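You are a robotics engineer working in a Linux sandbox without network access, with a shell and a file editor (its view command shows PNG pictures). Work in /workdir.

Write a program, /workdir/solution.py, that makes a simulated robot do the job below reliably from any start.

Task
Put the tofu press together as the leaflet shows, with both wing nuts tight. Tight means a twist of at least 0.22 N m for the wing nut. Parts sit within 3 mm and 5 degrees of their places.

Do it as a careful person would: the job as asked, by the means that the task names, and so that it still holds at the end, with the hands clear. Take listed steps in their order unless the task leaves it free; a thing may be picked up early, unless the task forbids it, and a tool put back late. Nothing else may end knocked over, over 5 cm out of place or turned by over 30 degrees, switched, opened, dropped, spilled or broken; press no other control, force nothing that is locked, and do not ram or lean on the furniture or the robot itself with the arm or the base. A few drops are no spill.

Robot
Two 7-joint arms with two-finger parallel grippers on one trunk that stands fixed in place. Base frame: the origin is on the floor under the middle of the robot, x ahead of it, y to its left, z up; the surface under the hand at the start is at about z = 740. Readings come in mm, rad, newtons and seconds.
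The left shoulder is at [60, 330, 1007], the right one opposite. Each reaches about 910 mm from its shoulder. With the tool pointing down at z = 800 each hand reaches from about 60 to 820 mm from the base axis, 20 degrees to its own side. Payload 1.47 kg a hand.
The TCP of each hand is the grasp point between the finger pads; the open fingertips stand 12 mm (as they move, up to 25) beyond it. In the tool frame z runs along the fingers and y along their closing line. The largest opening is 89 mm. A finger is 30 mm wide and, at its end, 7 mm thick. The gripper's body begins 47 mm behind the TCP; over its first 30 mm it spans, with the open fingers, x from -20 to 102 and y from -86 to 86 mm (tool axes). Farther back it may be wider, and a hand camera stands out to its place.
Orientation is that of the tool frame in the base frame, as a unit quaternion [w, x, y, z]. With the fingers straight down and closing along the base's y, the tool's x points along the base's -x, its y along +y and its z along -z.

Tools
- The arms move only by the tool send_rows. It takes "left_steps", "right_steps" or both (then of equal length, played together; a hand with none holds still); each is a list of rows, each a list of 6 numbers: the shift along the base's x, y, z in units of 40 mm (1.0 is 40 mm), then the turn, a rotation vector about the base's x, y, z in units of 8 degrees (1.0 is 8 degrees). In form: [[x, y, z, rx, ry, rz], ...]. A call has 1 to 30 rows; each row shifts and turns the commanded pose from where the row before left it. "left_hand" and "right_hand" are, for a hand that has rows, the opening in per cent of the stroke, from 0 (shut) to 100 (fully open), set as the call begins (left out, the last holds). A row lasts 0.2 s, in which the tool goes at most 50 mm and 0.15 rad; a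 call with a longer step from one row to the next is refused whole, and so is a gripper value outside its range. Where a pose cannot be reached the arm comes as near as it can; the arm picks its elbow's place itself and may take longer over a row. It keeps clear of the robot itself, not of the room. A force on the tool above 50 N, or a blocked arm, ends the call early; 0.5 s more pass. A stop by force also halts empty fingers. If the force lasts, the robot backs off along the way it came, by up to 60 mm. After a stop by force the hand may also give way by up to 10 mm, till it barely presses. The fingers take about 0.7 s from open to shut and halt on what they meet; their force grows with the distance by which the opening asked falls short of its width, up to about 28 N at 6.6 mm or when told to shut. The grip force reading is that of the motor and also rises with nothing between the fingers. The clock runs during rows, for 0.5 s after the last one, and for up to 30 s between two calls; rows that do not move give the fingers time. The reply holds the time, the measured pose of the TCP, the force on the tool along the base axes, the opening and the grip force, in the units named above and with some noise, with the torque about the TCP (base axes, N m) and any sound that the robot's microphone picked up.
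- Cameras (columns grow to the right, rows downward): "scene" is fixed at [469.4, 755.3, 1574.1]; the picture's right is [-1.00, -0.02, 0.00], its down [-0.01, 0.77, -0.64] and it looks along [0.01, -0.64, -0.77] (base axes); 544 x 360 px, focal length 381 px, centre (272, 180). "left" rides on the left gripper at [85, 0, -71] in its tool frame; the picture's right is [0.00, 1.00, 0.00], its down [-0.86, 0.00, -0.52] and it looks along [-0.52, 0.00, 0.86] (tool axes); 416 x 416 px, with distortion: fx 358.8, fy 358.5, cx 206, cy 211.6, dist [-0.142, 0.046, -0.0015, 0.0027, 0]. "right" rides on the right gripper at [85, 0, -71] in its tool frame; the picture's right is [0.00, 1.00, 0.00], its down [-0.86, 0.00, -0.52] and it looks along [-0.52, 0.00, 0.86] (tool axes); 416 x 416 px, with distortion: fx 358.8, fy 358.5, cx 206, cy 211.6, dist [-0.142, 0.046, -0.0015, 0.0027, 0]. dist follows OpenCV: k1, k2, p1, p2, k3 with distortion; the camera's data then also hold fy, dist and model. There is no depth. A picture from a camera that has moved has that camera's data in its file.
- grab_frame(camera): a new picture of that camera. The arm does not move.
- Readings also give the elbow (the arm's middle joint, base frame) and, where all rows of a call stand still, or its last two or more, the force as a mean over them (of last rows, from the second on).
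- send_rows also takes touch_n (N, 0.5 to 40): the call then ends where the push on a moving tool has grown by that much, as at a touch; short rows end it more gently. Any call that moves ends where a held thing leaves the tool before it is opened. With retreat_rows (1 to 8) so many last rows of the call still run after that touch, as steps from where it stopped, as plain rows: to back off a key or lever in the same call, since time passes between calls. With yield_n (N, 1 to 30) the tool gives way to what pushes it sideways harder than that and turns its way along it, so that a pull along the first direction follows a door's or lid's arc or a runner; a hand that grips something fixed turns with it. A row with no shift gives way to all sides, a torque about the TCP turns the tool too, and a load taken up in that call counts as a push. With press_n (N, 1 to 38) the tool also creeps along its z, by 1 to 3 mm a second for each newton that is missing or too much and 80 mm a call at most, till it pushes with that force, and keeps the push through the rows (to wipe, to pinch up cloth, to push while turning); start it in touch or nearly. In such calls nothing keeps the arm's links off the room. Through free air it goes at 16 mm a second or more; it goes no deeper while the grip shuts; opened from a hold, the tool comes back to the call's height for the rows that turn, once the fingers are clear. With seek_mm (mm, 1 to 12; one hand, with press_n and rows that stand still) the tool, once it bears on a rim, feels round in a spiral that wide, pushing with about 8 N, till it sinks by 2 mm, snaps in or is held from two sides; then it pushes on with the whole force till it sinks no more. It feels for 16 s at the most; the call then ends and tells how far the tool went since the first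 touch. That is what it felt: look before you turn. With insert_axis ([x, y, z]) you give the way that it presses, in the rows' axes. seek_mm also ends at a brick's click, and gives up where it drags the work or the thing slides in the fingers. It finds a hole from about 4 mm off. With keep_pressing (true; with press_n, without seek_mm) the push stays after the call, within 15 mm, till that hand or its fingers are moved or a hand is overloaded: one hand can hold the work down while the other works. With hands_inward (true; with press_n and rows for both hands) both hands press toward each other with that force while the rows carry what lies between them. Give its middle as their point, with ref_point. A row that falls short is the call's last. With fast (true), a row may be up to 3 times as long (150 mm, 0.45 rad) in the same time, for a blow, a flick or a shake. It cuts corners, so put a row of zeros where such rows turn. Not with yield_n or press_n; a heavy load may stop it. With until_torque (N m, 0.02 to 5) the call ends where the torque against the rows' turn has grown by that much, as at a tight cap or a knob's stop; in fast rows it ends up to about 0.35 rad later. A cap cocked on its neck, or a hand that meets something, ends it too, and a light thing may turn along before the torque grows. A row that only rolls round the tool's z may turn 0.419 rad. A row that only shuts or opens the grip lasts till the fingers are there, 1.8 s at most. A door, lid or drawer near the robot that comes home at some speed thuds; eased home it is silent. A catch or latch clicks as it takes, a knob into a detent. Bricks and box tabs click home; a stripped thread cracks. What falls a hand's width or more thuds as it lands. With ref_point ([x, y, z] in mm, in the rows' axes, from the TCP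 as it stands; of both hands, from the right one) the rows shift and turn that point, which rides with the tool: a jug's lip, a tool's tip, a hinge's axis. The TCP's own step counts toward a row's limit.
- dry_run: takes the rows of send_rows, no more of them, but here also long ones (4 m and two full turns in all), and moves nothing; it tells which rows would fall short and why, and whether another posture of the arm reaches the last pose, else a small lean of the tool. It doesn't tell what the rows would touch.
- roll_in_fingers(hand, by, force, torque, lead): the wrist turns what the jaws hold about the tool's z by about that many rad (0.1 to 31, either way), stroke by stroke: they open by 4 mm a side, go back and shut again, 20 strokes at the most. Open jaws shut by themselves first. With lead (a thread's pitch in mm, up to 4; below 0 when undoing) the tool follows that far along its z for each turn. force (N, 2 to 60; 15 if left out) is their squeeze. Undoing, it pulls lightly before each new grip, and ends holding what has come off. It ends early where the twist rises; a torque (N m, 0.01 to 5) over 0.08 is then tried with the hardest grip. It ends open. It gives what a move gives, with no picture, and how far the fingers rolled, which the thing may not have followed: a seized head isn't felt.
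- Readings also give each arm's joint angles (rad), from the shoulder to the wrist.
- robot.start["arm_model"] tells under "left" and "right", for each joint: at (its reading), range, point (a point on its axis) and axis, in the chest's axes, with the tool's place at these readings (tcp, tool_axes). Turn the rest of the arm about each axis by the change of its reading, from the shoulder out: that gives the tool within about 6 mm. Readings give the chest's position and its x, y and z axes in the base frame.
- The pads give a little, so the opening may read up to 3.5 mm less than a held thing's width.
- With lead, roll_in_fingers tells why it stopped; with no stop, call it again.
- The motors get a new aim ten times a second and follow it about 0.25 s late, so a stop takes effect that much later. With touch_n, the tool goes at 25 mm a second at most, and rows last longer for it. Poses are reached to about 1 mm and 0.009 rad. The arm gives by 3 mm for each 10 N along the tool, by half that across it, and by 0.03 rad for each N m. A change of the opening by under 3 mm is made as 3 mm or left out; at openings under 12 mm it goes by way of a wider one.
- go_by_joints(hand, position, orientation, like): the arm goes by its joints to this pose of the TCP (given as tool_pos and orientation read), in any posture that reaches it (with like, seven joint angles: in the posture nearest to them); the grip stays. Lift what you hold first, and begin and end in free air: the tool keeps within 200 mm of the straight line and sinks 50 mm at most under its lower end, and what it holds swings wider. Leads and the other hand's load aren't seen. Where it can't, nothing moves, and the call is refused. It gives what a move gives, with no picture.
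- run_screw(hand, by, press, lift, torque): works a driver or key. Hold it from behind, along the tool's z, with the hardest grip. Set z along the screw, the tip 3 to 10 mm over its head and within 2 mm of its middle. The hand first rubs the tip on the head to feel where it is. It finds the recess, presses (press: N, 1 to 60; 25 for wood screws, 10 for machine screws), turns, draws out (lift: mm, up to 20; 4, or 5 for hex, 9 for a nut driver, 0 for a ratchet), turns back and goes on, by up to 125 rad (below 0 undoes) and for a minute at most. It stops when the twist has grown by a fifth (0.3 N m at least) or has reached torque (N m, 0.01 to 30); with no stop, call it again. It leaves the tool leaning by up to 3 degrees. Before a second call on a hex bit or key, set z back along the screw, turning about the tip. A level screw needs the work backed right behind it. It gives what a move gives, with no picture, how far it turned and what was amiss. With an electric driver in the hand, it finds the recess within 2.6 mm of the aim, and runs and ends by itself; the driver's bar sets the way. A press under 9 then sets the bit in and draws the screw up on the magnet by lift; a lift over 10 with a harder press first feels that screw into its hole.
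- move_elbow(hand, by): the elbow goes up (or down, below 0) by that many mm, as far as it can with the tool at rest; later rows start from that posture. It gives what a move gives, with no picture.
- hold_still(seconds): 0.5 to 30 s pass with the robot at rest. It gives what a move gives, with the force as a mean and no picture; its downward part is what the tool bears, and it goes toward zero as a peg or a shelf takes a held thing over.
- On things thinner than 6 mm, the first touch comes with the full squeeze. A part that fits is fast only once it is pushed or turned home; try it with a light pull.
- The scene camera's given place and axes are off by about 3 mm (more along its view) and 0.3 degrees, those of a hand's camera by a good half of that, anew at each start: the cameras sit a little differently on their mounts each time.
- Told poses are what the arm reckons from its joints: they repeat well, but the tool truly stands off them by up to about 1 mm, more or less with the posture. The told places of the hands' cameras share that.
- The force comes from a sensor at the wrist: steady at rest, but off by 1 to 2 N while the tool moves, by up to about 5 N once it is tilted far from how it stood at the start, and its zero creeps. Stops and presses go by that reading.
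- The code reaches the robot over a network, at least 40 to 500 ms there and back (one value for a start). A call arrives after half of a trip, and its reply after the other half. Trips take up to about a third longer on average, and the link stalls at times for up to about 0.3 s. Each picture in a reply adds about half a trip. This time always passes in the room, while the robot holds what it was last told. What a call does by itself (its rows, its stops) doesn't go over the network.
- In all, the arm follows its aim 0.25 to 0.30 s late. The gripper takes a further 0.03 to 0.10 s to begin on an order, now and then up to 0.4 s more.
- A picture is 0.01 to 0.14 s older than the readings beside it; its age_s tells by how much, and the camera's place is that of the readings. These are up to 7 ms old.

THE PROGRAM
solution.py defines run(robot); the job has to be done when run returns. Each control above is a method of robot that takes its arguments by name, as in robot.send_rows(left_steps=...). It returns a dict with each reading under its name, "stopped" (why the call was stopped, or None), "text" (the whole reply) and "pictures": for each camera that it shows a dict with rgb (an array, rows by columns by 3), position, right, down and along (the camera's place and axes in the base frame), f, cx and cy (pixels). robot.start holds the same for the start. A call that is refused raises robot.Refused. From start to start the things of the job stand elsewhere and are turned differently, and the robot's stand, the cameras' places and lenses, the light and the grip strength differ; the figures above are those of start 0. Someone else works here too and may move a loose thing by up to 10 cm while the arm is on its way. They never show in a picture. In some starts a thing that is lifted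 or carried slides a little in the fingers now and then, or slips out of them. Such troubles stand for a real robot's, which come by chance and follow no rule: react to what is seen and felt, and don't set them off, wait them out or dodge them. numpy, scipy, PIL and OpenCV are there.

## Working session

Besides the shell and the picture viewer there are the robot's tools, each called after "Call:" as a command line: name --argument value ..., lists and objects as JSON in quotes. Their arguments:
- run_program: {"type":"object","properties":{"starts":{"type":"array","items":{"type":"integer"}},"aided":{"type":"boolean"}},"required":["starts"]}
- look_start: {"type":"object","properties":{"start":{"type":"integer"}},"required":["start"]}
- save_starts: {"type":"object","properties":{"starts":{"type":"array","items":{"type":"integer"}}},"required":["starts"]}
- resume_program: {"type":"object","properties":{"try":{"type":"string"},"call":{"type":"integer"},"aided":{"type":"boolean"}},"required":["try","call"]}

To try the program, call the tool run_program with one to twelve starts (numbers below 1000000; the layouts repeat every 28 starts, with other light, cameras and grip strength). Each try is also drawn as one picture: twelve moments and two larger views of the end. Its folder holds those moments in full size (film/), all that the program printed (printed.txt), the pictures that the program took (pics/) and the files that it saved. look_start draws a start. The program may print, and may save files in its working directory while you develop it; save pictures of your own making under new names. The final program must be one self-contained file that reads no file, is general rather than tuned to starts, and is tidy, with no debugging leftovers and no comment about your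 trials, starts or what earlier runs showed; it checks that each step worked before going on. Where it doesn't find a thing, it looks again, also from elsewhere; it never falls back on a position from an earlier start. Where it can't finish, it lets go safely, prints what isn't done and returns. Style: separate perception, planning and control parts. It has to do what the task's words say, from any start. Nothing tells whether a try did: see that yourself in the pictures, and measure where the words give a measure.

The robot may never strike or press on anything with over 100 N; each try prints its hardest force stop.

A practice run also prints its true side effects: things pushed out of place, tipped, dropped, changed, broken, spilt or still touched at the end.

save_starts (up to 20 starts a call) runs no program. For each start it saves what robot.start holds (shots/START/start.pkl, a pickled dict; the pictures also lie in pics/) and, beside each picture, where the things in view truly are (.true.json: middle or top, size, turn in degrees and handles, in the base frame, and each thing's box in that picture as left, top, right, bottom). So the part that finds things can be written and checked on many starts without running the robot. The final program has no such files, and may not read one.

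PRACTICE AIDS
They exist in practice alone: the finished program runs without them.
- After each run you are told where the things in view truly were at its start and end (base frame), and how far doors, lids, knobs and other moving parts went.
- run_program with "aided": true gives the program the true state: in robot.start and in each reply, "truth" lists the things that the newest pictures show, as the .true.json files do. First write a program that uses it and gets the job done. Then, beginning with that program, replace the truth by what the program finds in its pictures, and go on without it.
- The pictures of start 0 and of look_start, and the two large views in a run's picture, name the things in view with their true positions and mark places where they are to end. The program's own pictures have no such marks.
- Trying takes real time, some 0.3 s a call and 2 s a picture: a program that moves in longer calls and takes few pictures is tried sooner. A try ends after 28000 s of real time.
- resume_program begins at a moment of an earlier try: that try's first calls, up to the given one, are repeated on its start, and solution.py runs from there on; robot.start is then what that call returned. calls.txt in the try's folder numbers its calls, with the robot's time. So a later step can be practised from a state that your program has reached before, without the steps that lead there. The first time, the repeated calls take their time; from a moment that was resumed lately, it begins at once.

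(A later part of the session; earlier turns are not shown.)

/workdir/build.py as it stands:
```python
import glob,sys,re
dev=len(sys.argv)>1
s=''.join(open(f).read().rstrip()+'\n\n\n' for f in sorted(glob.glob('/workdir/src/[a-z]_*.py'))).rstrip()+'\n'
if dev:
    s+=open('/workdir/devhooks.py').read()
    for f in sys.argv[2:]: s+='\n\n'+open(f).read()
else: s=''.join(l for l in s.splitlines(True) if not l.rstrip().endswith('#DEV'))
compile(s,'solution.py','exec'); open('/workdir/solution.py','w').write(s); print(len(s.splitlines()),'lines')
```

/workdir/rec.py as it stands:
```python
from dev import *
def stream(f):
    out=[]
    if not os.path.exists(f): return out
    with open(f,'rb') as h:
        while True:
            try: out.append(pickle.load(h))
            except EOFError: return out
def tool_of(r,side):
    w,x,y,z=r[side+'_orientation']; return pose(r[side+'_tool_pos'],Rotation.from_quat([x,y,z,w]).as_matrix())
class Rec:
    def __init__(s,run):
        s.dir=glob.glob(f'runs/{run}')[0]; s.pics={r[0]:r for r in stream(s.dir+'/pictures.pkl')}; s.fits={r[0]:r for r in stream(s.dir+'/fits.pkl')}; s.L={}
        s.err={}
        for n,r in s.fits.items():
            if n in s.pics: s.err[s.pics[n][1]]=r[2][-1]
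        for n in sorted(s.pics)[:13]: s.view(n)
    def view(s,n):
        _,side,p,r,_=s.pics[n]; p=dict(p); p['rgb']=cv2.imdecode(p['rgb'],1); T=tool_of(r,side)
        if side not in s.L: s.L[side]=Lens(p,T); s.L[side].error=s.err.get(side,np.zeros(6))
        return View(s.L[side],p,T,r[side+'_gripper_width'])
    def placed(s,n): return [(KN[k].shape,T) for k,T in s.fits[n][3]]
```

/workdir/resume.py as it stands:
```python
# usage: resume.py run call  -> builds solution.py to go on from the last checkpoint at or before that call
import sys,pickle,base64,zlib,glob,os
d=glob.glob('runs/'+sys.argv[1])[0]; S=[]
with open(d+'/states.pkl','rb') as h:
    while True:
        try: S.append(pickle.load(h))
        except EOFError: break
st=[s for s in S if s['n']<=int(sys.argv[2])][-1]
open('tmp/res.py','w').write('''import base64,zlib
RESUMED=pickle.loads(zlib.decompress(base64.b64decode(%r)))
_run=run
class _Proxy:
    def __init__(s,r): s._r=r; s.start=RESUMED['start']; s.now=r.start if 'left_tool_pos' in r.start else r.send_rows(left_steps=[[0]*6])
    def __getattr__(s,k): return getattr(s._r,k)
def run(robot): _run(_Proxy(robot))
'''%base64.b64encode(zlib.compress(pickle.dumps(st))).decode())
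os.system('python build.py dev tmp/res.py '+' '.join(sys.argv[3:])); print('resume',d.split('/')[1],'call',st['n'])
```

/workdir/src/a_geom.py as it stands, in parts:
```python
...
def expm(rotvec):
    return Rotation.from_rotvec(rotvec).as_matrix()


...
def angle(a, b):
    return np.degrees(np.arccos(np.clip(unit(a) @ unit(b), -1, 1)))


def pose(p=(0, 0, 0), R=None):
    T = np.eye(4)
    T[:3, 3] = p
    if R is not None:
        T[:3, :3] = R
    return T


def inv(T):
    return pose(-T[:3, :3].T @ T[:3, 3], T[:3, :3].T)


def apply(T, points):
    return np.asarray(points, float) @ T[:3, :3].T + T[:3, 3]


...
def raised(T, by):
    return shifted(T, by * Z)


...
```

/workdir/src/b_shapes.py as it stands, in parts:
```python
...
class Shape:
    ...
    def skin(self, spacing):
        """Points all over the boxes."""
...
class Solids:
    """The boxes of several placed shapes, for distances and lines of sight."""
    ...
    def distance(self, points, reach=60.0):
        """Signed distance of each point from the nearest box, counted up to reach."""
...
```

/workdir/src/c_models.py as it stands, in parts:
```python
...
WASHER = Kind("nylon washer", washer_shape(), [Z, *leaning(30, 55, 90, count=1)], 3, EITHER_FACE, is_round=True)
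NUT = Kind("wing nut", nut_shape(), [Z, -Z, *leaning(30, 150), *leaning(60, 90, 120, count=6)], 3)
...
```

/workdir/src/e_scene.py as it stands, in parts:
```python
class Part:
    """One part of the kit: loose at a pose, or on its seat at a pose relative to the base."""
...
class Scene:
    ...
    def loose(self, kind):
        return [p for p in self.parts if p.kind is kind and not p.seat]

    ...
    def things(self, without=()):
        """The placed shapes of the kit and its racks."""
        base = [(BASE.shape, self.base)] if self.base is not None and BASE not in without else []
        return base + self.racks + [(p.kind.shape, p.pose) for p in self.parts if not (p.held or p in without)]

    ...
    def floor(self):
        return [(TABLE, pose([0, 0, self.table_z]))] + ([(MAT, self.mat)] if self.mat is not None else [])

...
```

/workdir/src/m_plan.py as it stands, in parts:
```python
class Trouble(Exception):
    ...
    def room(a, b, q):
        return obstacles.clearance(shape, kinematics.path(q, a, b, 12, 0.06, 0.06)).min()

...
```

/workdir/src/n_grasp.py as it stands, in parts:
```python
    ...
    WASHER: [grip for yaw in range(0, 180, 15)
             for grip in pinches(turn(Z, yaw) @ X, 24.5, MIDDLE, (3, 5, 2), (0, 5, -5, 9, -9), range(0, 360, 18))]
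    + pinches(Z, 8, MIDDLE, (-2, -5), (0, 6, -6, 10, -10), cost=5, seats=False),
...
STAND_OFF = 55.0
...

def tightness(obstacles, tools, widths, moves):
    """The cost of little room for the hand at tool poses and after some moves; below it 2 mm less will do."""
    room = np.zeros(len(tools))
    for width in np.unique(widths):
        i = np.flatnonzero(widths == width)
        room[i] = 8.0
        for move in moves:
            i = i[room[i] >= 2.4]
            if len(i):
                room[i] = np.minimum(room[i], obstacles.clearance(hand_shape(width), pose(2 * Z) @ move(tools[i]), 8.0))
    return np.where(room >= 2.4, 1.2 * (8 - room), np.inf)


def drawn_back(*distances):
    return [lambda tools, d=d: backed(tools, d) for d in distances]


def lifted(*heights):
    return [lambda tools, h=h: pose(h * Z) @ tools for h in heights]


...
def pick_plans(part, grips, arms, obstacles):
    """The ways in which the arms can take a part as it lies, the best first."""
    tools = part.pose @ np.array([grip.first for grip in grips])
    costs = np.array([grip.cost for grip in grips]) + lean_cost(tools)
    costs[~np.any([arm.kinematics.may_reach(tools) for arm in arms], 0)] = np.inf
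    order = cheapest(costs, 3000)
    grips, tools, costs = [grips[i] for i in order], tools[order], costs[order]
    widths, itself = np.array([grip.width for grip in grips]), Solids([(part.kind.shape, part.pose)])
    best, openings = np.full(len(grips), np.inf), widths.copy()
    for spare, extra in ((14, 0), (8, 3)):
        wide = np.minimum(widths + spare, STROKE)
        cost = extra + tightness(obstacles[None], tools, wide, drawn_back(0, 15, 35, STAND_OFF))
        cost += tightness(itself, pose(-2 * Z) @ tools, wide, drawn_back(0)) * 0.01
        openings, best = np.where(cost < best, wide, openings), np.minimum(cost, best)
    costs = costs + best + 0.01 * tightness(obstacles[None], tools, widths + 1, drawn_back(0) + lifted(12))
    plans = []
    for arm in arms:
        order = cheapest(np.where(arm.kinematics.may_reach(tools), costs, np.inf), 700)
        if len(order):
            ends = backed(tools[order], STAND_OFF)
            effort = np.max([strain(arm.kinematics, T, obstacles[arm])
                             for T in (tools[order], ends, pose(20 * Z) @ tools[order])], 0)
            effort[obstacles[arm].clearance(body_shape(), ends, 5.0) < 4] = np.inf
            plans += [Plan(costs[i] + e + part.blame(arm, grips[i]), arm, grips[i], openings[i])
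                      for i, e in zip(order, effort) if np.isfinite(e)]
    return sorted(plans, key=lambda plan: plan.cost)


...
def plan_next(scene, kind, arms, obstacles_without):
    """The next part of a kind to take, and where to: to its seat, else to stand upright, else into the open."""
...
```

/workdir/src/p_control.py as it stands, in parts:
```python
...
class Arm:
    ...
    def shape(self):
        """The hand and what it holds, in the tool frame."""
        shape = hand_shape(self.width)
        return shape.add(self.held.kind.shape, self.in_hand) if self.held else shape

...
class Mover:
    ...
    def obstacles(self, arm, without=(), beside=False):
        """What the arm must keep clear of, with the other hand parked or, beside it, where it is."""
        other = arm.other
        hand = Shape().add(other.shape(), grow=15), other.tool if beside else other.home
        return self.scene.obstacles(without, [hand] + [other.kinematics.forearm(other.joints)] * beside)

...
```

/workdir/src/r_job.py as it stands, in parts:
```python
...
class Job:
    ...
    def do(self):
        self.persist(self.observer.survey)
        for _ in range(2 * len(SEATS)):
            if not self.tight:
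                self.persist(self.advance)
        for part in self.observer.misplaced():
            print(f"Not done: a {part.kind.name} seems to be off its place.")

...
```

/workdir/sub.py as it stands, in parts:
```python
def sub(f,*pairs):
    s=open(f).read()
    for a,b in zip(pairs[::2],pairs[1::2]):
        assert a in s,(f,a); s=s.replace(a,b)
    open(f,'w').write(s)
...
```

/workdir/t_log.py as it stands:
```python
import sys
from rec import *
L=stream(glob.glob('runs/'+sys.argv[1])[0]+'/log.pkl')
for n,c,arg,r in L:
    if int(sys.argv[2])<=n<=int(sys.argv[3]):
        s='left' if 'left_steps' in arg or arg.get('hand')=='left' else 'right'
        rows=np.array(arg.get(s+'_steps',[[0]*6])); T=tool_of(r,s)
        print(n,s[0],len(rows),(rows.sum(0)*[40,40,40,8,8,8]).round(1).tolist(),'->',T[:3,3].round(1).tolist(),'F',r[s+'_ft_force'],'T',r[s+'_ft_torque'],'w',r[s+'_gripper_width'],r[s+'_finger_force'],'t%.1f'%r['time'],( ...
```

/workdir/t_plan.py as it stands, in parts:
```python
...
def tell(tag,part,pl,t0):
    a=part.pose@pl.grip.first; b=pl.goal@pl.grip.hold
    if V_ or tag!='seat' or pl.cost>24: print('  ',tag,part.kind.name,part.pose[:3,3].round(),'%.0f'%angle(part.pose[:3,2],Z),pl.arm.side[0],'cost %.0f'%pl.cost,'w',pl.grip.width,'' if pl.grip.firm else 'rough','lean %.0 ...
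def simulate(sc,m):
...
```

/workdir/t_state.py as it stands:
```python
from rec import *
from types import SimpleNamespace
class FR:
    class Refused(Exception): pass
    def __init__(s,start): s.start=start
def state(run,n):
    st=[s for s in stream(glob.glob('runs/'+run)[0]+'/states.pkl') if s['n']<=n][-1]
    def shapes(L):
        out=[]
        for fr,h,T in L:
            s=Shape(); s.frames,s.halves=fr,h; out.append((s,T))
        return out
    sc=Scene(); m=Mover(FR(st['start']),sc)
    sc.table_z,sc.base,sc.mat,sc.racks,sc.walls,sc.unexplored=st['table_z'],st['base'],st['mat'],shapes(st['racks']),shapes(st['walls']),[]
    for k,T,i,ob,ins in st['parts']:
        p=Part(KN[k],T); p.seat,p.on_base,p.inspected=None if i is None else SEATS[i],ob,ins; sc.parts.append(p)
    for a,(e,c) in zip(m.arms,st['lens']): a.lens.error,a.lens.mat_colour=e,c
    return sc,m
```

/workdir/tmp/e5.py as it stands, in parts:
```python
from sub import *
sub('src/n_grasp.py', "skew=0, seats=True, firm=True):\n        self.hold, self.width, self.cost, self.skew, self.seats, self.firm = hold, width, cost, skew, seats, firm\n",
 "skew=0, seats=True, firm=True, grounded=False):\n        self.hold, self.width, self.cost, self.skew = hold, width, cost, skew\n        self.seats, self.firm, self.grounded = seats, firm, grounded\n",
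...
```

```bash
cd /workdir && cat sub.py dev.py && python - <<'EOF'
from sub import *
f='src/n_grasp.py'
sub(f,'(3, 5, 2), (0, 5, -5, 9, -9), range(0, 360, 18))','(3, 5, 2), (0, 5, -5, 9, -9, 12, -12), range(0, 360, 18))')
sub(f,'''def tightness(obstacles, tools, widths, moves):
    """The cost of little room for the hand at tool poses and after some moves; below it 2 mm less will do."""''','''def tightness(obstacles, tools, widths, moves, least=2.4):
    """The cost of little room for the hand at tool poses and after some moves; below it 2 mm less will do."""''')
sub(f,'i = i[room[i] >= 2.4]','i = i[room[i] >= least]')
sub(f,'return np.where(room >= 2.4, 1.2 * (8 - room), np.inf)','return np.where(room >= least, 1.2 * (8 - room) + 20 * np.maximum(2.4 - room, 0), np.inf)')
sub(f,'cost = extra + tightness(obstacles[None], tools, wide, drawn_back(0, 15, 35, STAND_OFF))','cost = extra + tightness(obstacles[None], tools, wide, drawn_back(0, 15, 35, STAND_OFF), 1.2)')
sub(f,'drawn_back(0) + lifted(12))','drawn_back(0) + lifted(12), 1.2)')
EOF
cat > t_stress.py <<'EOF'
"""python t_stress.py run call KIND seed count where : random resting poses -> planner"""
from t_state import *
from t_plan import tell
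import t_plan; t_plan.V_=1
from scipy import optimize as op
def drop(sc,kind,xy,rng,others):
    sol=Solids(others+sc.floor()+sc.walls); pts=kind.shape.skin(min(4.0,kind.radius/9)); pts=np.vstack([pts,kind.shape.edge])
    com=np.array([0,0,{'wing nut':-2.5,'pressing lid':-14}.get(kind.name,0)])
    T=pose([*xy,sc.table_z+kind.radius+40],Rotation.random(random_state=rng.integers(1e9)).as_matrix())
    def sink(T):
        for _ in range(400):
            d=sol.distance(apply(T,pts),10).min()
            if d<0.03: break
            T=raised(T,-d)
        return T
    def rest(T):
        T=raised(T,1.5)
        k=0
        while sol.distance(apply(T,pts),3).min()<0.03 and k<8: T=raised(T,1); k+=1
        return sink(T)
    T=sink(T); h=apply(T,com)[2]
    for it in range(500):
        s=8*0.992**it*(1 if kind.small else 0.6)
        P=apply(T,pts); c=P[np.argmin(sol.distance(P,3)+rng.random(len(P))*0.2)]
        w=rng.normal(size=3)*np.radians(s)*[1,1,0.2]
        T2=rest(pose(c)@pose(R=expm(w))@pose(-c)@T); h2=apply(T2,com)[2]
        if h2<h-1e-3 and h-h2<4+kind.radius*0.1: T,h=T2,h2
    return T
if __name__=='__main__':
    run,call,kn,seed,count,where=sys.argv[1:7]; rng=np.random.default_rng(int(seed)); kind=globals()[kn]
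    for n in range(int(count)):
        sc,m=state(run,int(call))
        for p in sc.loose(kind): sc.parts.remove(p)
        if where=='edge':
            s=rng.choice([-1,1]); d=rng.uniform(-4,12)*(1 if kind.small else 2)
            loc=[rng.uniform(-420,420),s*(160+d),0] if rng.random()<0.7 else [s*(420+d),rng.uniform(-160,160),0]
            xy=apply(sc.mat,loc)[:2]
        else:
            while True:
                xy=apply(sc.mat,[rng.uniform(-420,420),rng.uniform(-160,160),0])[:2]
                d=Solids(sc.things()).distance(np.array([[*xy,760.]]))[0]
                if 3<d<(22 if kind.small else 50): break
        T=drop(sc,kind,xy,rng,sc.things()); part=Part(kind,T); sc.parts.append(part); t0=time.time()
        loc=apply(inv(sc.mat),T[:3,3]).round()
        try: pl,_=plan_next(sc,kind,m.arms,m.obstacles_without); print(n,loc,end=''); tell('seat' if pl.seat else 'down',part,pl,t0); pl.giver and print('       PASS')
        except Trouble as e:
            print(n,loc,'NONE',T[:3,3].round(),'tilt %.0f'%angle(T[:3,2],Z),T[:3,2].round(2),T[:3,0].round(2),'%.1fs'%(time.time()-t0)); pickle.dump((run,call,kn,T),open(f'tmp/none_{kn}_{seed}_{n}.pkl','wb'))
        sys.stdout.flush()
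EOF
cat > tmp/d1.py <<'EOF'
from t_state import *
from t_plan import *
import t_plan; t_plan.V_=1
sc,m=state('021_start7',370)
simulate(sc,m) if 0 else None
for kind in (WASHER,):
    t0=time.time(); pl,part=plan_next(sc,kind,m.arms,m.obstacles_without); tell('seat' if pl.seat else 'down',part,pl,t0)
for p in sc.loose(NUT): print(p.pose.round(2))
sc.parts.remove(max(sc.loose(NUT),key=lambda p:p.pose[2,3]))
t0=time.time(); pl,part=plan_next(sc,NUT,m.arms,m.obstacles_without); tell('seat' if pl.seat else 'down',part,pl,t0)
EOF
PYTHONPATH=$PYTHONPATH:/workdir python tmp/d1.py; (timeout 500 python t_stress.py 021_start7 370 WASHER 1 25 edge > tmp/s1.txt 2>&1 &); timeout 500 python t_stress.py 021_start7 370 NUT 1 25 edge > tmp/s2.txt 2>&1; cat tmp/s1.txt tmp/s2.txt
```

```text
def sub(f,*pairs):
    s=open(f).read()
    for a,b in zip(pairs[::2],pairs[1::2]):
        assert a in s,(f,a); s=s.replace(a,b)
    open(f,'w').write(s)
def cut(f,start,end,new):
    s=open(f).read(); i=s.index(start); j=s.index(end,i+1) if end else len(s)
    open(f,'w').write(s[:i]+new+s[j:])
import glob,pickle,time,sys,json,os
for f in sorted(glob.glob('/workdir/src/[a-z]_*.py')): exec(compile(open(f).read(),f,'exec'))
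exec(open('/workdir/devhooks.py').read())
VERB=bool(os.environ.get('D'))
def trace(*a):
    if VERB: print(*a)
def sketch(*a): pass
from tools_m import load,truth
np.set_printoptions(precision=1,suppress=True,linewidth=170)
KN={k.name:k for k in (BASE,PLATE,LONG_WALL,SHORT_WALL,LID,BAR,WASHER,NUT)}
   seat nylon washer [ 666. -262.  750.] 52 r cost 42 w 24.5  lean 2 54 skew 0 goal [ 501. -176.  879.] 0 rise 62 0.8s
[[   0.    -1.    -0.   406.1]
 [   1.     0.     0.  -351.2]
 [  -0.    -0.     1.   764.1]
 [   0.     0.     0.     1. ]]
[[ -0.5  -0.4  -0.8 323.1]
 [ -0.9   0.2   0.4 -44.1]
 [ -0.    0.9  -0.4 745.7]
 [  0.    0.    0.    1. ]]
   down wing nut [323. -44. 746.] 116 l cost 53 w 42.0 rough lean 0 0 skew 0 goal [561. 249. 759.] 116 rise 40 1.6s
0 [ 380. -173.   -2.]   down nylon washer [674. 329. 751.] 90 l cost 57 w 8  lean 9 45 skew 0 goal [381. 100. 764.] 135 rise 40 3.4s
1 [427.  80.  -2.]   seat nylon washer [421. 377. 751.] 129 l cost 32 w 24.5  lean 33 18 skew 0 goal [ 501. -176.  879.] 180 rise 62 1.1s
2 [-430.   92.   -2.]   down nylon washer [ 407. -480.  751.] 90 r cost 44 w 24.5  lean 39 9 skew 0 goal [ 485. -410.  764.] 45 rise 40 3.8s
3 [ -39. -173.  -10.]   seat nylon washer [673. -90. 743.] 0 r cost 18 w 24.5  lean 0 0 skew 0 goal [ 501. -176.  879.] 0 rise 62 1.2s
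4 [  -4. -169.   -2.]   down nylon washer [670. -55. 751.] 90 r cost 51 w 8  lean 2 45 skew 0 goal [ 545. -411.  764.] 135 rise 40 3.8s
5 [ -2. 164.   6.]   seat nylon washer [336. -52. 759.] 11 r cost 16 w 24.5  lean 11 0 skew 0 goal [ 501. -176.  879.] 0 rise 62 2.9s
6 [-438. -156.   -2.]   down nylon washer [ 655. -489.  751.] 90 r cost 47 w 24.5  lean 22 27 skew 0 goal [ 545. -411.  764.] 135 rise 40 3.6s
7 [106. 168.  -2.]   down nylon washer [333.  56. 751.] 90 r cost 52 w 8  lean 6 45 skew 0 goal [ 545. -411.  764.] 45 rise 40 4.3s
8 [ 382. -173.   -5.]   seat nylon washer [674. 332. 748.] 26 l cost 22 w 24.5  lean 10 36 skew 0 goal [ 501. -176.  879.] 0 rise 62 1.0s
9 [-324.  170.   -3.]   seat nylon washer [ 330. -374.  750.] 40 r cost 30 w 24.5  lean 15 54 skew 0 goal [ 501. -176.  879.] 0 rise 62 1.2s
10 [-127.  168.   -2.]   down nylon washer [ 333. -177.  751.] 90 l cost 50 w 24.5  lean 18 42 skew 0 goal [ 395. -260.  762.] 150 rise 40 4.2s
11 [ 336. -170.   -3.]   seat nylon washer [672. 285. 750.] 39 l cost 25 w 24.5  lean 4 36 skew 0 goal [ 501. -176.  879.] 0 rise 62 0.8s
12 [-279.  167.   -2.]   seat nylon washer [ 333. -329.  751.] 50 l cost 39 w 24.5  lean 16 36 skew 0 goal [ 501. -176.  879.] 0 rise 62 1.2s
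13 [426. -88.  -2.]   down nylon washer [590. 375. 751.] 90 l cost 58 w 8  lean 6 45 skew 0 goal [381. 100. 764.] 45 rise 40 3.5s
14 [ 38. 168.  -2.]   down nylon washer [332. -12. 751.] 90 r cost 49 w 8  lean 2 45 skew 0 goal [ 395. -260.  764.] 45 rise 40 4.3s
0 [ 373. -174.   -7.]   down wing nut [675. 322. 746.] 117 l cost 57 w 42.0 rough lean 0 0 skew 0 goal [561. 249. 759.] 117 rise 40 1.6s
1 [-413.  139.    8.]   down wing nut [ 361. -463.  760.] 90 r cost 59 w 42  lean 29 56 skew 0 goal [561. 249. 766.] 24 rise 40 0.9s
2 [ 129. -173.   -6.]   down wing nut [674.  78. 746.] 90 l cost 52 w 42.0 rough lean 0 0 skew 0 goal [561. 249. 760.] 90 rise 40 1.5s
3 [ 409. -169.   -3.]   down wing nut [671. 358. 750.] 165 l cost 38 w 15.5  lean 15 0 skew 0 goal [561. 249. 763.] 180 rise 40 1.8s
4 [-356.  166.   -3.]   down wing nut [ 333. -406.  750.] 156 r cost 81 w 38.0 rough lean 0 0 skew 0 goal [396. -50. 763.] 156 rise 40 1.6s
5 [-192. -156.    8.]   down wing nut [ 656. -243.  760.] 90 r cost 63 w 26.0 rough lean 0 0 skew 0 goal [411. 250. 760.] 90 rise 40 1.8s
6 [ 193. -175.   -5.]   down wing nut [676. 142. 748.] 83 l cost 50 w 12.0 rough lean 20 20 skew 0 goal [561. 249. 762.] 83 rise 40 1.7s
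7 [414. 169.  -3.]   down wing nut [332. 364. 750.] 71 l cost 59 w 32.0 rough lean 20 20 skew 0 goal [561. 249. 764.] 71 rise 40 1.9s
8 [-202. -190.   -6.]   down wing nut [ 690. -253.  746.] 90 r cost 65 w 42.0 rough lean 0 0 skew 0 goal [411. 250. 760.] 90 rise 40 1.8s
9 [427. -17.  -3.]   down wing nut [519. 377. 750.] 71 l cost 52 w 32.0 rough lean 0 0 skew 0 goal [561. 249. 764.] 71 rise 40 1.8s
10 [431. 119.  -6.]   down wing nut [383. 381. 746.] 90 l cost 54 w 41  lean 40 26 skew 0 goal [561. 249. 766.] 24 rise 40 0.6s
11 [ 235. -163.    4.]   down wing nut [664. 184. 757.] 144 l cost 43 w 20.0 rough lean 0 0 skew 0 goal [561. 249. 771.] 144 rise 40 1.9s
12 [ 426. -120.   -3.]   down wing nut [622. 375. 750.] 69 l cost 67 w 22.0 rough lean 20 20 skew 0 goal [561. 249. 764.] 69 rise 40 1.8s
13 [  47. -169.    0.]   down wing nut [670.  -4. 753.] 128 l cost 54 w 26.0 rough lean 0 0 skew 0 goal [561. 249. 767.] 128 rise 40 1.9s
14 [260. 179.  -5.]   down wing nut [322. 210. 748.] 84 l cost 49 w 14.0 rough lean 20 20 skew 0 goal [561. 249. 762.] 84 rise 40 1.7s
15 [-417.  -86.    8.]   down wing nut [ 586. -468.  760.] 90 r cost 60 w 42  lean 31 36 skew 0 goal [561. 249. 766.] 24 rise 40 0.8s
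16 [199. 171.  -4.]   down wing nut [330. 149. 749.] 78 l cost 46 w 36.0 rough lean 0 0 skew 0 goal [561. 249. 763.] 78 rise 40 1.7s
17 [-435. -126.   -6.]   down wing nut [ 626. -486.  746.] 90 r cost 63 w 42.0 rough lean 0 0 skew 0 goal [411. 250. 760.] 90 rise 40 1.8s
18 [ 42. 174.  -1.]   down wing nut [326.  -8. 752.] 24 l cost 28 w 42  lean 24 0 skew 0 goal [561. 249. 764.] 0 rise 40 0.8s
19 [-126.  151.   11.]   down wing nut [ 349. -176.  764.] 177 l cost 28 w 15.5  lean 3 0 skew 0 goal [561. 249. 763.] 180 rise 40 2.6s
20 [-425.  -68.   -2.]   down wing nut [ 568. -476.  751.] 57 r cost 64 w 42.0 rough lean 0 0 skew 0 goal [411. 250. 765.] 57 rise 40 1.9s
21 [   0. -174.   -6.]   down wing nut [674. -51. 746.] 90 r cost 75 w 42  lean 9 66 skew 0 goal [561. 249. 766.] 24 rise 40 0.6s
22 [165. 173.  -6.]   down wing nut [328. 115. 746.] 90 l cost 49 w 42.0 rough lean 0 0 skew 0 goal [561. 249. 760.] 90 rise 40 1.7s
23 [-92. 158.  11.]   seat wing nut [ 343. -142.  764.] 0 r cost 5 w 15.5  lean 0 0 skew 0 goal [ 501. -176.  894.] 0 rise 54 0.1s
24 [234. 174.  -7.]   down wing nut [327. 184. 746.] 117 l cost 44 w 42  lean 3 30 skew 0 goal [561. 249. 761.] 90 rise 40 1.6s
```

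```bash
cd /workdir; python resume.py 021_start7 370; (nohup sh -c "timeout 1500 python t_stress.py 021_start7 370 WASHER 2 25 near > tmp/s1.txt 2>&1; timeout 600 python t_stress.py 021_start7 370 NUT 2 25 near > tmp/s2.txt 2>&1" >/dev/null 2>&1 &)
```

```text
2600 lines
resume 021_start7 call 370
```

Call:
resume_program --try "021_start7" --call 370

```text
start 7: the program ran to its end; ended at 4801 s after 1576 calls; force stops 0; side effects: tp nut0 on the floor; picture: runs/022_start7/film.png
truly, at the start (base frame, mm): drain plate middle [455.0, 245.0, 765.0], turned -90.0 degrees; long wall middle [545.0, 245.0, 788.0], turned -90.0 degrees; long wall middle [625.0, 245.0, 788.0], turned -90.0 degrees; short wall middle [475.0, -295.0, 780.0], turned -90.0 degrees; short wall middle [550.0, -295.0, 780.0], turned -90.0 degrees; short wall middle [625.0, -295.0, 780.0], turned -90.0 degrees; pressing lid middle [421.0, -273.0, 791.0], turned -96.0 degrees; pressing lid middle [390.0, -454.0, 791.0], turned 151.0 degrees; press bar middle [625.0, -50.0, 763.0], turned -90.0 degrees; nylon washer middle [328.0, -248.0, 752.0], turned 99.0 degrees; nylon washer middle [667.0, -262.0, 752.0], turned -34.0 degrees; wing nut middle [322.0, -44.0, 747.0], turned -118.0 degrees; wing nut middle [405.0, -350.0, 765.0], turned -90.0 degrees; press base middle [500.0, -50.0, 823.0], turned -90.0 degrees; tofu press board middle [500.0, -50.0, 753.0], turned -90.0 degrees
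truly, at the end (base frame, mm): long wall middle [465.0, -50.0, 802.0], turned 90.0 degrees; short wall middle [499.0, -128.0, 810.0], turned 0.0 degrees; press bar middle [501.0, -50.0, 867.0], turned -90.0 degrees; nylon washer middle [500.0, -175.0, 880.0], turned -92.0 degrees; wing nut middle [499.0, -176.0, 896.0], turned -120.0 degrees
Trying again: the nylon washer lies otherwise than it did.
Trying again: the wing nut has slipped out.
Trying again: no wing nut is to be seen.
Trying again: no wing nut is to be seen.
Trying again: no wing nut is to be seen.
Trying again: no wing nut is to be seen.
Trying again: no wing nut is to be seen.
Trying again: no wing nut is to be seen.
Trying again: no wing nut is to be seen.
Trying again: no wing nut is to be seen.
Trying again: no wing nut is to be seen.
Giving up: a step failed again and again.
Not done: a wing nut is not in place; the wing nuts are not tight.
```

```bash
cd /workdir && cat tr.sh && ./tr.sh 022_start7 370 560 "found\|above\|press q\|review\|twist\|push" | cut -c1-220 | head -90; cat tmp/s1.txt tmp/s2.txt | grep -c . ; grep NONE tmp/s1.txt tmp/s2.txt
```

```text
#!/bin/bash
# tr.sh run from to [grep -v pattern]
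awk -v a=${2:-0} -v b=${3:-99999} '$1+0>=a && $1+0<=b || $1!~/^[0-9]+$/' runs/$1/trace.txt | grep -v "${4:-follow\|found\|twist\|above\|at part\|press q\|review}" | sed 's/  */ /g' | cut -c1-165
370 nylon washer SEAT right cost 41.7 [666.4 -262.4 750.5] tilt 52.2 lean 1.8 54.0 w 24.5 skew 0 firm True to [501.2 -175.6 879.3] 0.08
374 confirm [0.7 0.6 1.3 -0.3 -8.3 0.3] q 0.68 p 0.63 n 61
374 TROUBLE the nylon washer lies otherwise than it did
383 inspect nylon washer [666.7 -262.4 750.8] ((52 0.75 0.78) (52 0.75 0.78) (52 0.75 0.77) (52 0.75 0.78))
383 nylon washer SEAT right cost 53.3 [666.7 -262.4 750.8] tilt 51.8 lean 23.4 53.9 w 24.5 skew 0 firm True to [501.2 -175.6 879.3] 0.08
389 confirm [0.4 0.3 0.2 -1.1 -0.8 1.1] q 0.69 p 0.63 n 64
392 at part [0.1 0.3 0.0 0.2 -0.2 -0.0] False
393 gripped 24.8 24.5 (0.00 0.20 -0.70)
398 held q 0.52 73 [-0.5 -0.3 0.4 0.0 0.1 1.7] 2
401 held q 0.63 69 [0.2 -0.2 0.2 0.0 0.1 0.2] 2
407 left 1.5 [-0.0 0.2 -1.5 -0.0 0.1 -0.0]
411 seated? q 0.78 116 [0.2 -0.1 0.3 -0.4 0.7 -0.0]
419 inspect wing nut [404.2 -350.0 763.9] ((0 0.77 0.82) (0 0.77 0.82) (12 0.51 0.68) (0 0.77 0.82))
426 inspect wing nut [322.1 -44.1 745.8] ((117 0.72 0.83) (117 0.72 0.83) (117 0.72 0.83) (117 0.72 0.83))
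426 wing nut SEAT right cost 5.0 [404.2 -350.0 763.9] tilt 0.17 lean 0.17 0.03 w 15.5 skew 0 firm True to [500.2 -175.6 894.0] 0.03
428 confirm [0.2 0.4 -0.0 -0.0 -0.1 0.1] q 0.72 p 0.63 n 164
430 at part [0.5 0.4 -0.2 -0.0 0.2 -0.3] False
431 gripped 16.1 15.5 (0.10 0.20 0.00)
436 held q 0.61 238 [-0.5 0.3 -0.5 0.1 1.5 0.8] 2
439 held q 0.64 239 [0.3 0.2 -0.1 0.1 0.6 0.3] 2
445 left 7.9 [0.3 0.5 -7.9 0.1 -0.1 0.2]
447 turned 7.0 (-3.7 -4.4 5.6) 0.05
449 pulled True 7.0 (1.1 -2.4 0.10)
452 seated? q 0.69 166 [-0.7 0.4 6.9 0.2 -0.0 -8.8]
454 seated? q 0.64 196 [0.0 -0.2 6.8 0.4 -0.1 -9.2]
462 stroke 168.9 False 0 False (-1.0 -3.2 -0.20) 0.02 15.2
466 stroke 179.7 False 0 False (-1.9 -4.4 1.1) 0.04 15.2
470 stroke 179.8 False 0 False (-2.0 -4.7 0.70) 0.04 15.2
474 stroke 180 False 0 False (-1.5 -4.7 0.70) 0.04 15.2
478 stroke 179.5 False 0 False (-1.7 -5.1 1.3) 0.04 15.2
482 stroke 179.8 False 0 False (-2.2 -3.7 0.90) 0.04 15.2
486 stroke 180.0 False 0 False (-2.0 -4.9 1.0) 0.04 15.2
490 stroke 179.8 False 0 False (-0.50 -3.8 -0.50) 0.03 15.2
494 stroke 180 False 0 False (-1.6 -4.5 0.60) 0.02 15.2
498 stroke 43.7 False 0 False (1.0 -0.50 -0.30) -0.04 15.2
500 wing nut DOWN left cost 48.2 [322.1 -44.1 745.8] tilt 117.4 lean 2.6 30.0 w 42 skew 0 firm True to [561.4 249.4 760.6] 90.0
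504 confirm [0.3 0.2 -0.5 0.4 0.1 -0.2] q 0.58 p 0.71 n 178
506 at part [0.3 -0.2 -1.1 0.4 -0.1 -0.2] False
507 gripped 41.9 42 (-0.10 1.7 6.9)
509 STOP stopped in row 8 (left hand): the held thing left the tool; the commanded pose is now the measured one
509 SOUND heard: thud, thud
509 TROUBLE the wing nut has slipped out
521 guess wing nut [323.0 -43.0 745.0] q 0.03 p -0.93 n 572
527 guess wing nut [323.0 -44.0 746.0] q 0.04 p -0.93 n 582
50
```

```bash
cd /workdir && python t_log.py 022_start7 500 511 | cut -c1-260; ls runs/022_start7 | head -30; cat tmp/s1.txt | cut -c1-150 | head -12
```

```text
500 r 7 [0.0, 0.0, 25.0, 0.0, 0.0, 0.0] -> [498.9, -174.9, 938.9] F [0.4, -0.1, -0.7] T [0.02, 0.07, -0.01] w 54.2 0.2 t1187.2  {'touch_n': 12}
501 r 11 [-58.9, -315.1, 76.1, -0.0, -0.1, -71.0] -> [439.6, -490.5, 1014.4] F [0.3, 0.1, -0.4] T [-0.02, 0.05, 0.0] w 54.2 0.1 t1192.0  {}
502 l 16 [-119.1, -497.3, -186.2, -0.6, 2.6, -54.5] -> [320.6, -7.9, 830.5] F [0.6, -0.5, -0.6] T [0.09, 0.08, 0.02] w 49.9 0.1 t1196.2  {'left_hand': 56.17977528089887}
503 l 2 [-7.4, -31.1, -11.6, -0.1, 0.2, -3.4] -> [313.5, -38.8, 818.3] F [0.5, -0.3, -0.2] T [0.05, 0.06, 0.02] w 49.9 0.1 t1198.7  {'touch_n': 10, 'left_hand': 56.17977528089887}
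505 l 5 [-1.2, 0.5, -17.6, 0.2, 0.3, -0.2] -> [312.2, -37.6, 800.6] F [0.6, -0.3, -0.1] T [0.06, 0.06, 0.03] w 49.9 0.1 t1201.2  {'touch_n': 6}
506 l 11 [-1.8, 0.8, -38.0, 0.0, 0.0, 0.0] -> [310.3, -37.4, 763.8] F [-0.3, -0.7, 1.6] T [0.13, -0.01, 0.03] w 49.9 0.3 t1204.3  {'touch_n': 5}
507 l 3 [0.0, 0.0, 0.0, 0.0, 0.0, 0.0] -> [311.3, -36.9, 764.9] F [-0.1, 1.7, 6.9] T [0.23, -0.09, 0.09] w 41.9 27.3 t1206.0  {'left_hand': 0.0}
508 l 7 [0.0, 0.0, 20.0, 0.0, 0.0, 0.0] -> [310.6, -37.5, 783.1] F [0.7, -0.2, -0.5] T [0.04, 0.09, 0.02] w 41.9 27.8 t1208.3  {'touch_n': 7}
509 l 27 [129.4, 527.5, 231.9, 0.7, -3.5, 57.9] -> [310.0, -37.3, 1012.6] F [0.5, -0.8, -0.6] T [0.12, 0.06, 0.01] w 0.0 22.5 t1210.7 row 8 (left hand): the held thing left the tool;  {}
510 l 3 [0.0, 0.0, 0.0, 0.0, 0.0, 0.0] -> [310.3, -37.0, 1012.5] F [0.7, -0.4, -0.8] T [0.07, 0.09, 0.02] w 0.0 22.5 t1212.2  {}
511 r 3 [0.0, 0.0, 0.0, 0.0, 0.0, 0.0] -> [439.8, -490.0, 1014.4] F [0.3, -0.1, -0.3] T [0.02, 0.05, -0.01] w 54.2 0.0 t1213.7  {}
calls.txt
film
film.png
fits.pkl
k0374_confirm.jpg
k0383_inspect.jpg
k0389_confirm.jpg
k0398_align.jpg
k0401_align.jpg
k0411_seated.jpg
k0419_inspect.jpg
k0426_inspect.jpg
k0428_confirm.jpg
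k0436_align.jpg
k0439_align.jpg
k0452_seated.jpg
k0454_seated.jpg
k0504_confirm.jpg
k0521_review.jpg
k0527_review.jpg
k0533_review.jpg
k0540_review.jpg
k0546_review.jpg
k0553_review.jpg
k0560_review.jpg
k0566_review.jpg
k0573_review.jpg
k0580_review.jpg
k0588_review.jpg
k0596_review.jpg
0 [85. 75. 12.]   down nylon washer [426.  34. 765.] 90 l cost 74 w 24.5  lean 18 42 skew 0 goal [ 395. -260.  763.] 30 rise 40 4.8s
1 [365.  -4.   8.]   seat nylon washer [506. 314. 761.] 160 l cost 18 w 24.5  lean 5 18 skew 0 goal [ 501. -176.  879.] 180 rise 62 1.6s
2 [ 387. -113.   12.]   down nylon washer [614. 336. 765.] 90 l cost 46 w 24.5  lean 36 9 skew 0 goal [ 395. -260.  764.] 135 rise 40 4.6s
3 [203. -41.   4.]   seat nylon washer [542. 152. 757.] 180 r cost 17 w 24.5  lean 0 0 skew 0 goal [ 501. -176.  879.] 180 rise 62 1.9s
4 [29. 86. 12.]   down nylon washer [415. -21. 765.] 90 r cost 50 w 24.5  lean 19 42 skew 0 goal [ 395. -260.  763.] 150 rise 40 5.5s
5 [-299.   52.    4.]   seat nylon washer [ 448. -349.  757.] 0 r cost 11 w 24.5  lean 0 0 skew 0 goal [ 501. -176.  879.] 0 rise 62 1.8s
6 [385.  71.   4.]   seat nylon washer [431. 335. 757.] 180 l cost 17 w 24.5  lean 0 0 skew 0 goal [ 501. -176.  879.] 180 rise 62 2.3s
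7 [342.  -1.   8.]   seat nylon washer [502. 292. 761.] 21 l cost 19 w 24.5  lean 3 18 skew 0 goal [ 501. -176.  879.] 0 rise 62 2.2s
8 [171.  75.   4.]   seat nylon washer [426. 121. 757.] 0 r cost 12 w 24.5  lean 0 0 skew 0 goal [ 501. -176.  879.] 0 rise 62 2.2s
9 [-280.  -93.   12.]   down nylon washer [ 593. -330.  765.] 90 r cost 41 w 24.5  lean 19 27 skew 0 goal [ 545. -411.  764.] 45 rise 40 4.8s
10 [171. -53.   4.]   seat nylon washer [554. 121. 757.] 180 r cost 17 w 24.5  lean 0 0 skew 0 goal [ 501. -176.  879.] 180 rise 62 1.7s
11 [-171.   21.    4.]   seat nylon washer [ 479. -221.  757.] 0 r cost 81 w 24.5  lean 54 54 skew 0 goal [ 501. -176.  879.] 0 rise 62 1.3s
```

View /workdir/runs/022_start7/k0504_confirm.jpg

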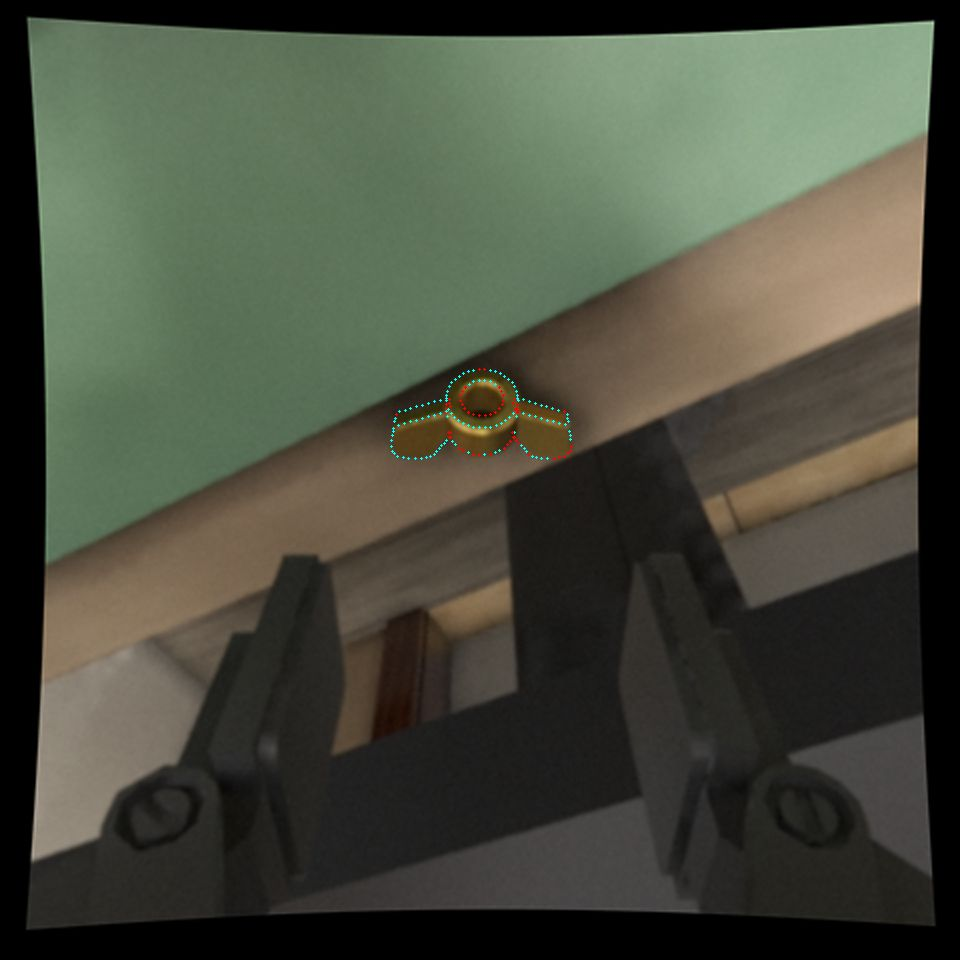

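```bash
cd /workdir && grep -H "slipped\|left the tool\|thud" runs/*/trace.txt | cut -c1-170; for r in runs/0[12]*; do echo $r $(grep -c gripped $r/trace.txt); done
```

```text
runs/012_start1/trace.txt:169    STOP stopped in row 10 (right hand): the held thing left the tool; the commanded pose is now the measured one
runs/012_start1/trace.txt:169    SOUND heard: thud
runs/012_start1/trace.txt:187    STOP stopped in row 4 (left hand): the held thing left the tool; the commanded pose is now the measured one
runs/012_start1/trace.txt:231    STOP stopped in row 7 (right hand): the held thing left the tool; the commanded pose is now the measured one
runs/012_start1/trace.txt:231    SOUND heard: thud
runs/012_start1/trace.txt:435    STOP stopped in row 5 (right hand): the held thing left the tool; the commanded pose is now the measured one
runs/014_start3/trace.txt:646    STOP stopped in row 3 (right hand): the held thing left the tool; the commanded pose is now the measured one
runs/022_start7/trace.txt:509    STOP stopped in row 8 (left hand): the held thing left the tool; the commanded pose is now the measured one
runs/022_start7/trace.txt:509    SOUND heard: thud, thud
runs/022_start7/trace.txt:509 TROUBLE the wing nut has slipped out
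runs/010_start12 12
runs/011_start12
runs/012_start1 15
runs/012_start3 3
runs/013_start1
runs/014_start3 12
runs/015_start3 21
runs/016_start3 3
runs/017_start18 2
runs/017_start22 16
runs/018_start18 0
runs/019_start18 3
runs/020_start18 2
runs/021_start7 11
runs/022_start7 3grep: runs/011_start12/trace.txt: No such file or directory
grep: runs/013_start1/trace.txt: No such file or directory
```

```bash
cd /workdir && cat devhooks.py | head -90; cat resume.py build.py
```

```text
import pickle, time, os
np.set_printoptions(precision=2, suppress=True, linewidth=200)
RD = np.r_[1, 1, 1, [180 / np.pi] * 3]
_S = dict(n=0, t=0.0, k=0, last=None)
RESUMED = None
def _fmt(x):
    if isinstance(x, (float, np.floating)): return ('%.2f' if abs(x) < 1 else '%.1f') % x
    if isinstance(x, np.ndarray): return '[' + ' '.join('%.1f' % v for v in x.ravel()) + ']'
    if isinstance(x, (list, tuple)): return '(' + ' '.join(map(_fmt, x)) + ')'
    return str(x)
def trace(*a):
    with open('trace.txt', 'a') as f:
        print('%d' % _S['n'], *map(_fmt, a), file=f)
_KINDS = {k.name: k for k in (BASE, PLATE, LONG_WALL, SHORT_WALL, LID, BAR, WASHER, NUT)}
def checkpoint(job):
    sc = job.scene
    if sc.mat is None: return
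    box = lambda L: [(s.frames, s.halves, T) for s, T in L]
    st = dict(n=_S['n'], start=_S['start'], table_z=sc.table_z, base=sc.base, mat=sc.mat, racks=box(sc.racks), walls=box(sc.walls),
              parts=[(p.kind.name, p.pose, SEATS.index(p.seat) if p.seat else None, p.on_base, p.inspected) for p in sc.parts],
              lens=[(a.lens.error, a.lens.mat_colour) for a in job.mover.arms])
    with open('states.pkl', 'ab') as f: pickle.dump(st, f)
def load_state(job, st):
    def shapes(L):
        out = []
        for fr, h, T in L:
            s = Shape(); s.frames, s.halves = fr, h; out.append((s, T))
        return out
    sc = job.scene; sc.table_z, sc.base, sc.mat, sc.racks, sc.walls, sc.unexplored = st['table_z'], st['base'], st['mat'], shapes(st['racks']), shapes(st['walls']), []
    for k, T, i, ob, ins in st['parts']:
        p = Part(_KINDS[k], T); p.seat, p.on_base, p.inspected = None if i is None else SEATS[i], ob, ins; sc.parts.append(p)
    for a, (e, c) in zip(job.mover.arms, st['lens']): a.lens.error, a.lens.mat_colour = e, c
def inject(handler, arm): pass
def restore(job):
    s = dict(job.mover.link.robot.start); s.pop('truth', None)
    s['pictures'] = {k: dict(s['pictures'][k], rgb=np.zeros((416, 416, 0), np.uint8)) for k in ('left', 'right')}
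    _S['start'] = s
    if RESUMED:
        load_state(job, RESUMED); job.mover.link.readings = dict(job.mover.link.robot.now); _S['n'] = RESUMED['n']
def record(link, control, arguments, reply):
    _S['n'] += 1; _S['t'] = reply.get('time', _S['t'])
    if reply.get('stopped') and 'as much as was asked' not in reply['stopped']:
        trace('   STOP', reply['stopped'][:200])
    for line in reply.get('text', '').split('\n'):
        if 'sound' in line or 'heard' in line or 'microphone' in line:
            trace('   SOUND', line[:200])
    if control != 'grab_frame':
        with open('log.pkl', 'ab') as f:
            pickle.dump((_S['n'], control, arguments, {k: v for k, v in reply.items() if k not in ('pictures',)}), f)
    else:
        side = arguments['camera']; p = dict(reply['pictures'][side]); p['rgb'] = cv2.imencode('.png', p['rgb'])[1]
        with open('pictures.pkl', 'ab') as f:
            pickle.dump((_S['n'], side, p, {k: v for k, v in link.readings.items() if k not in ('pictures', 'text', 'arm_model', 'truth')}, reply.get('truth')), f)
def sketch(tag, views, placed):
    ims = []
    for v in views:
        im = cv2.resize(v.image[..., ::-1].astype(np.uint8), None, fx=2, fy=2, interpolation=cv2.INTER_CUBIC)
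        for i, (sh, T) in enumerate(placed):
            m = EdgeMatch(sh, T, v, Solids(placed[:i] + placed[i + 1:]), 1.5)
            for u, s in zip(v.project(apply(T, m.local)), m.support):
                cv2.circle(im, tuple(((u + .5) * 2 - .5).round().astype(int)), 1, ((0, 255, 0) if i else (255, 255, 0)) if s > .5 else (0, 0, 255), -1)
        ims.append(im)
    cv2.imwrite('k%04d_%s.jpg' % (_S['n'], tag), np.hstack(ims), [1, 80])
    with open('fits.pkl', 'ab') as f:
        names = {id(k.shape): k.name for k in (BASE, PLATE, LONG_WALL, SHORT_WALL, LID, BAR, WASHER, NUT)}
        pickle.dump((_S['n'], tag, [v.lens.error for v in views], [(names[id(s)], T) for s, T in placed]), f)
_call = Link.call
_T = dict(last=time.time(), own=0.0, cpu=time.process_time())
def _timed(self, control, **arguments):
    t0 = time.time(); own, cpu = t0 - _T['last'], time.process_time() - _T['cpu']; sim0 = _S['t']
    try: return _call(self, control, **arguments)
    finally:
        _T['last'], _T['cpu'] = time.time(), time.process_time()
        with open('times.txt', 'a') as f: print(_S['n'], control, '%.2f %.2f %.2f %.2f' % (own, cpu, _T['last'] - t0, _S['t'] - sim0), file=f)
Link.call = _timed
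# usage: resume.py run call  -> builds solution.py to go on from the last checkpoint at or before that call
import sys,pickle,base64,zlib,glob,os
d=glob.glob('runs/'+sys.argv[1])[0]; S=[]
with open(d+'/states.pkl','rb') as h:
    while True:
        try: S.append(pickle.load(h))
        except EOFError: break
st=[s for s in S if s['n']<=int(sys.argv[2])][-1]
open('tmp/res.py','w').write('''import base64,zlib
RESUMED=pickle.loads(zlib.decompress(base64.b64decode(%r)))
_run=run
class _Proxy:
    def __init__(s,r): s._r=r; s.start=RESUMED['start']; s.now=r.start if 'left_tool_pos' in r.start else r.send_rows(left_steps=[[0]*6])
    def __getattr__(s,k): return getattr(s._r,k)
def run(robot): _run(_Proxy(robot))
'''%base64.b64encode(zlib.compress(pickle.dumps(st))).decode())
os.system('python build.py dev tmp/res.py '+' '.join(sys.argv[3:])); print('resume',d.split('/')[1],'call',st['n'])
import glob,sys,re
dev=len(sys.argv)>1
s=''.join(open(f).read().rstrip()+'\n\n\n' for f in sorted(glob.glob('/workdir/src/[a-z]_*.py'))).rstrip()+'\n'
if dev:
    s+=open('/workdir/devhooks.py').read()
    for f in sys.argv[2:]: s+='\n\n'+open(f).read()
else: s=''.join(l for l in s.splitlines(True) if not l.rstrip().endswith('#DEV'))
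compile(s,'solution.py','exec'); open('/workdir/solution.py','w').write(s); print(len(s.splitlines()),'lines')
```

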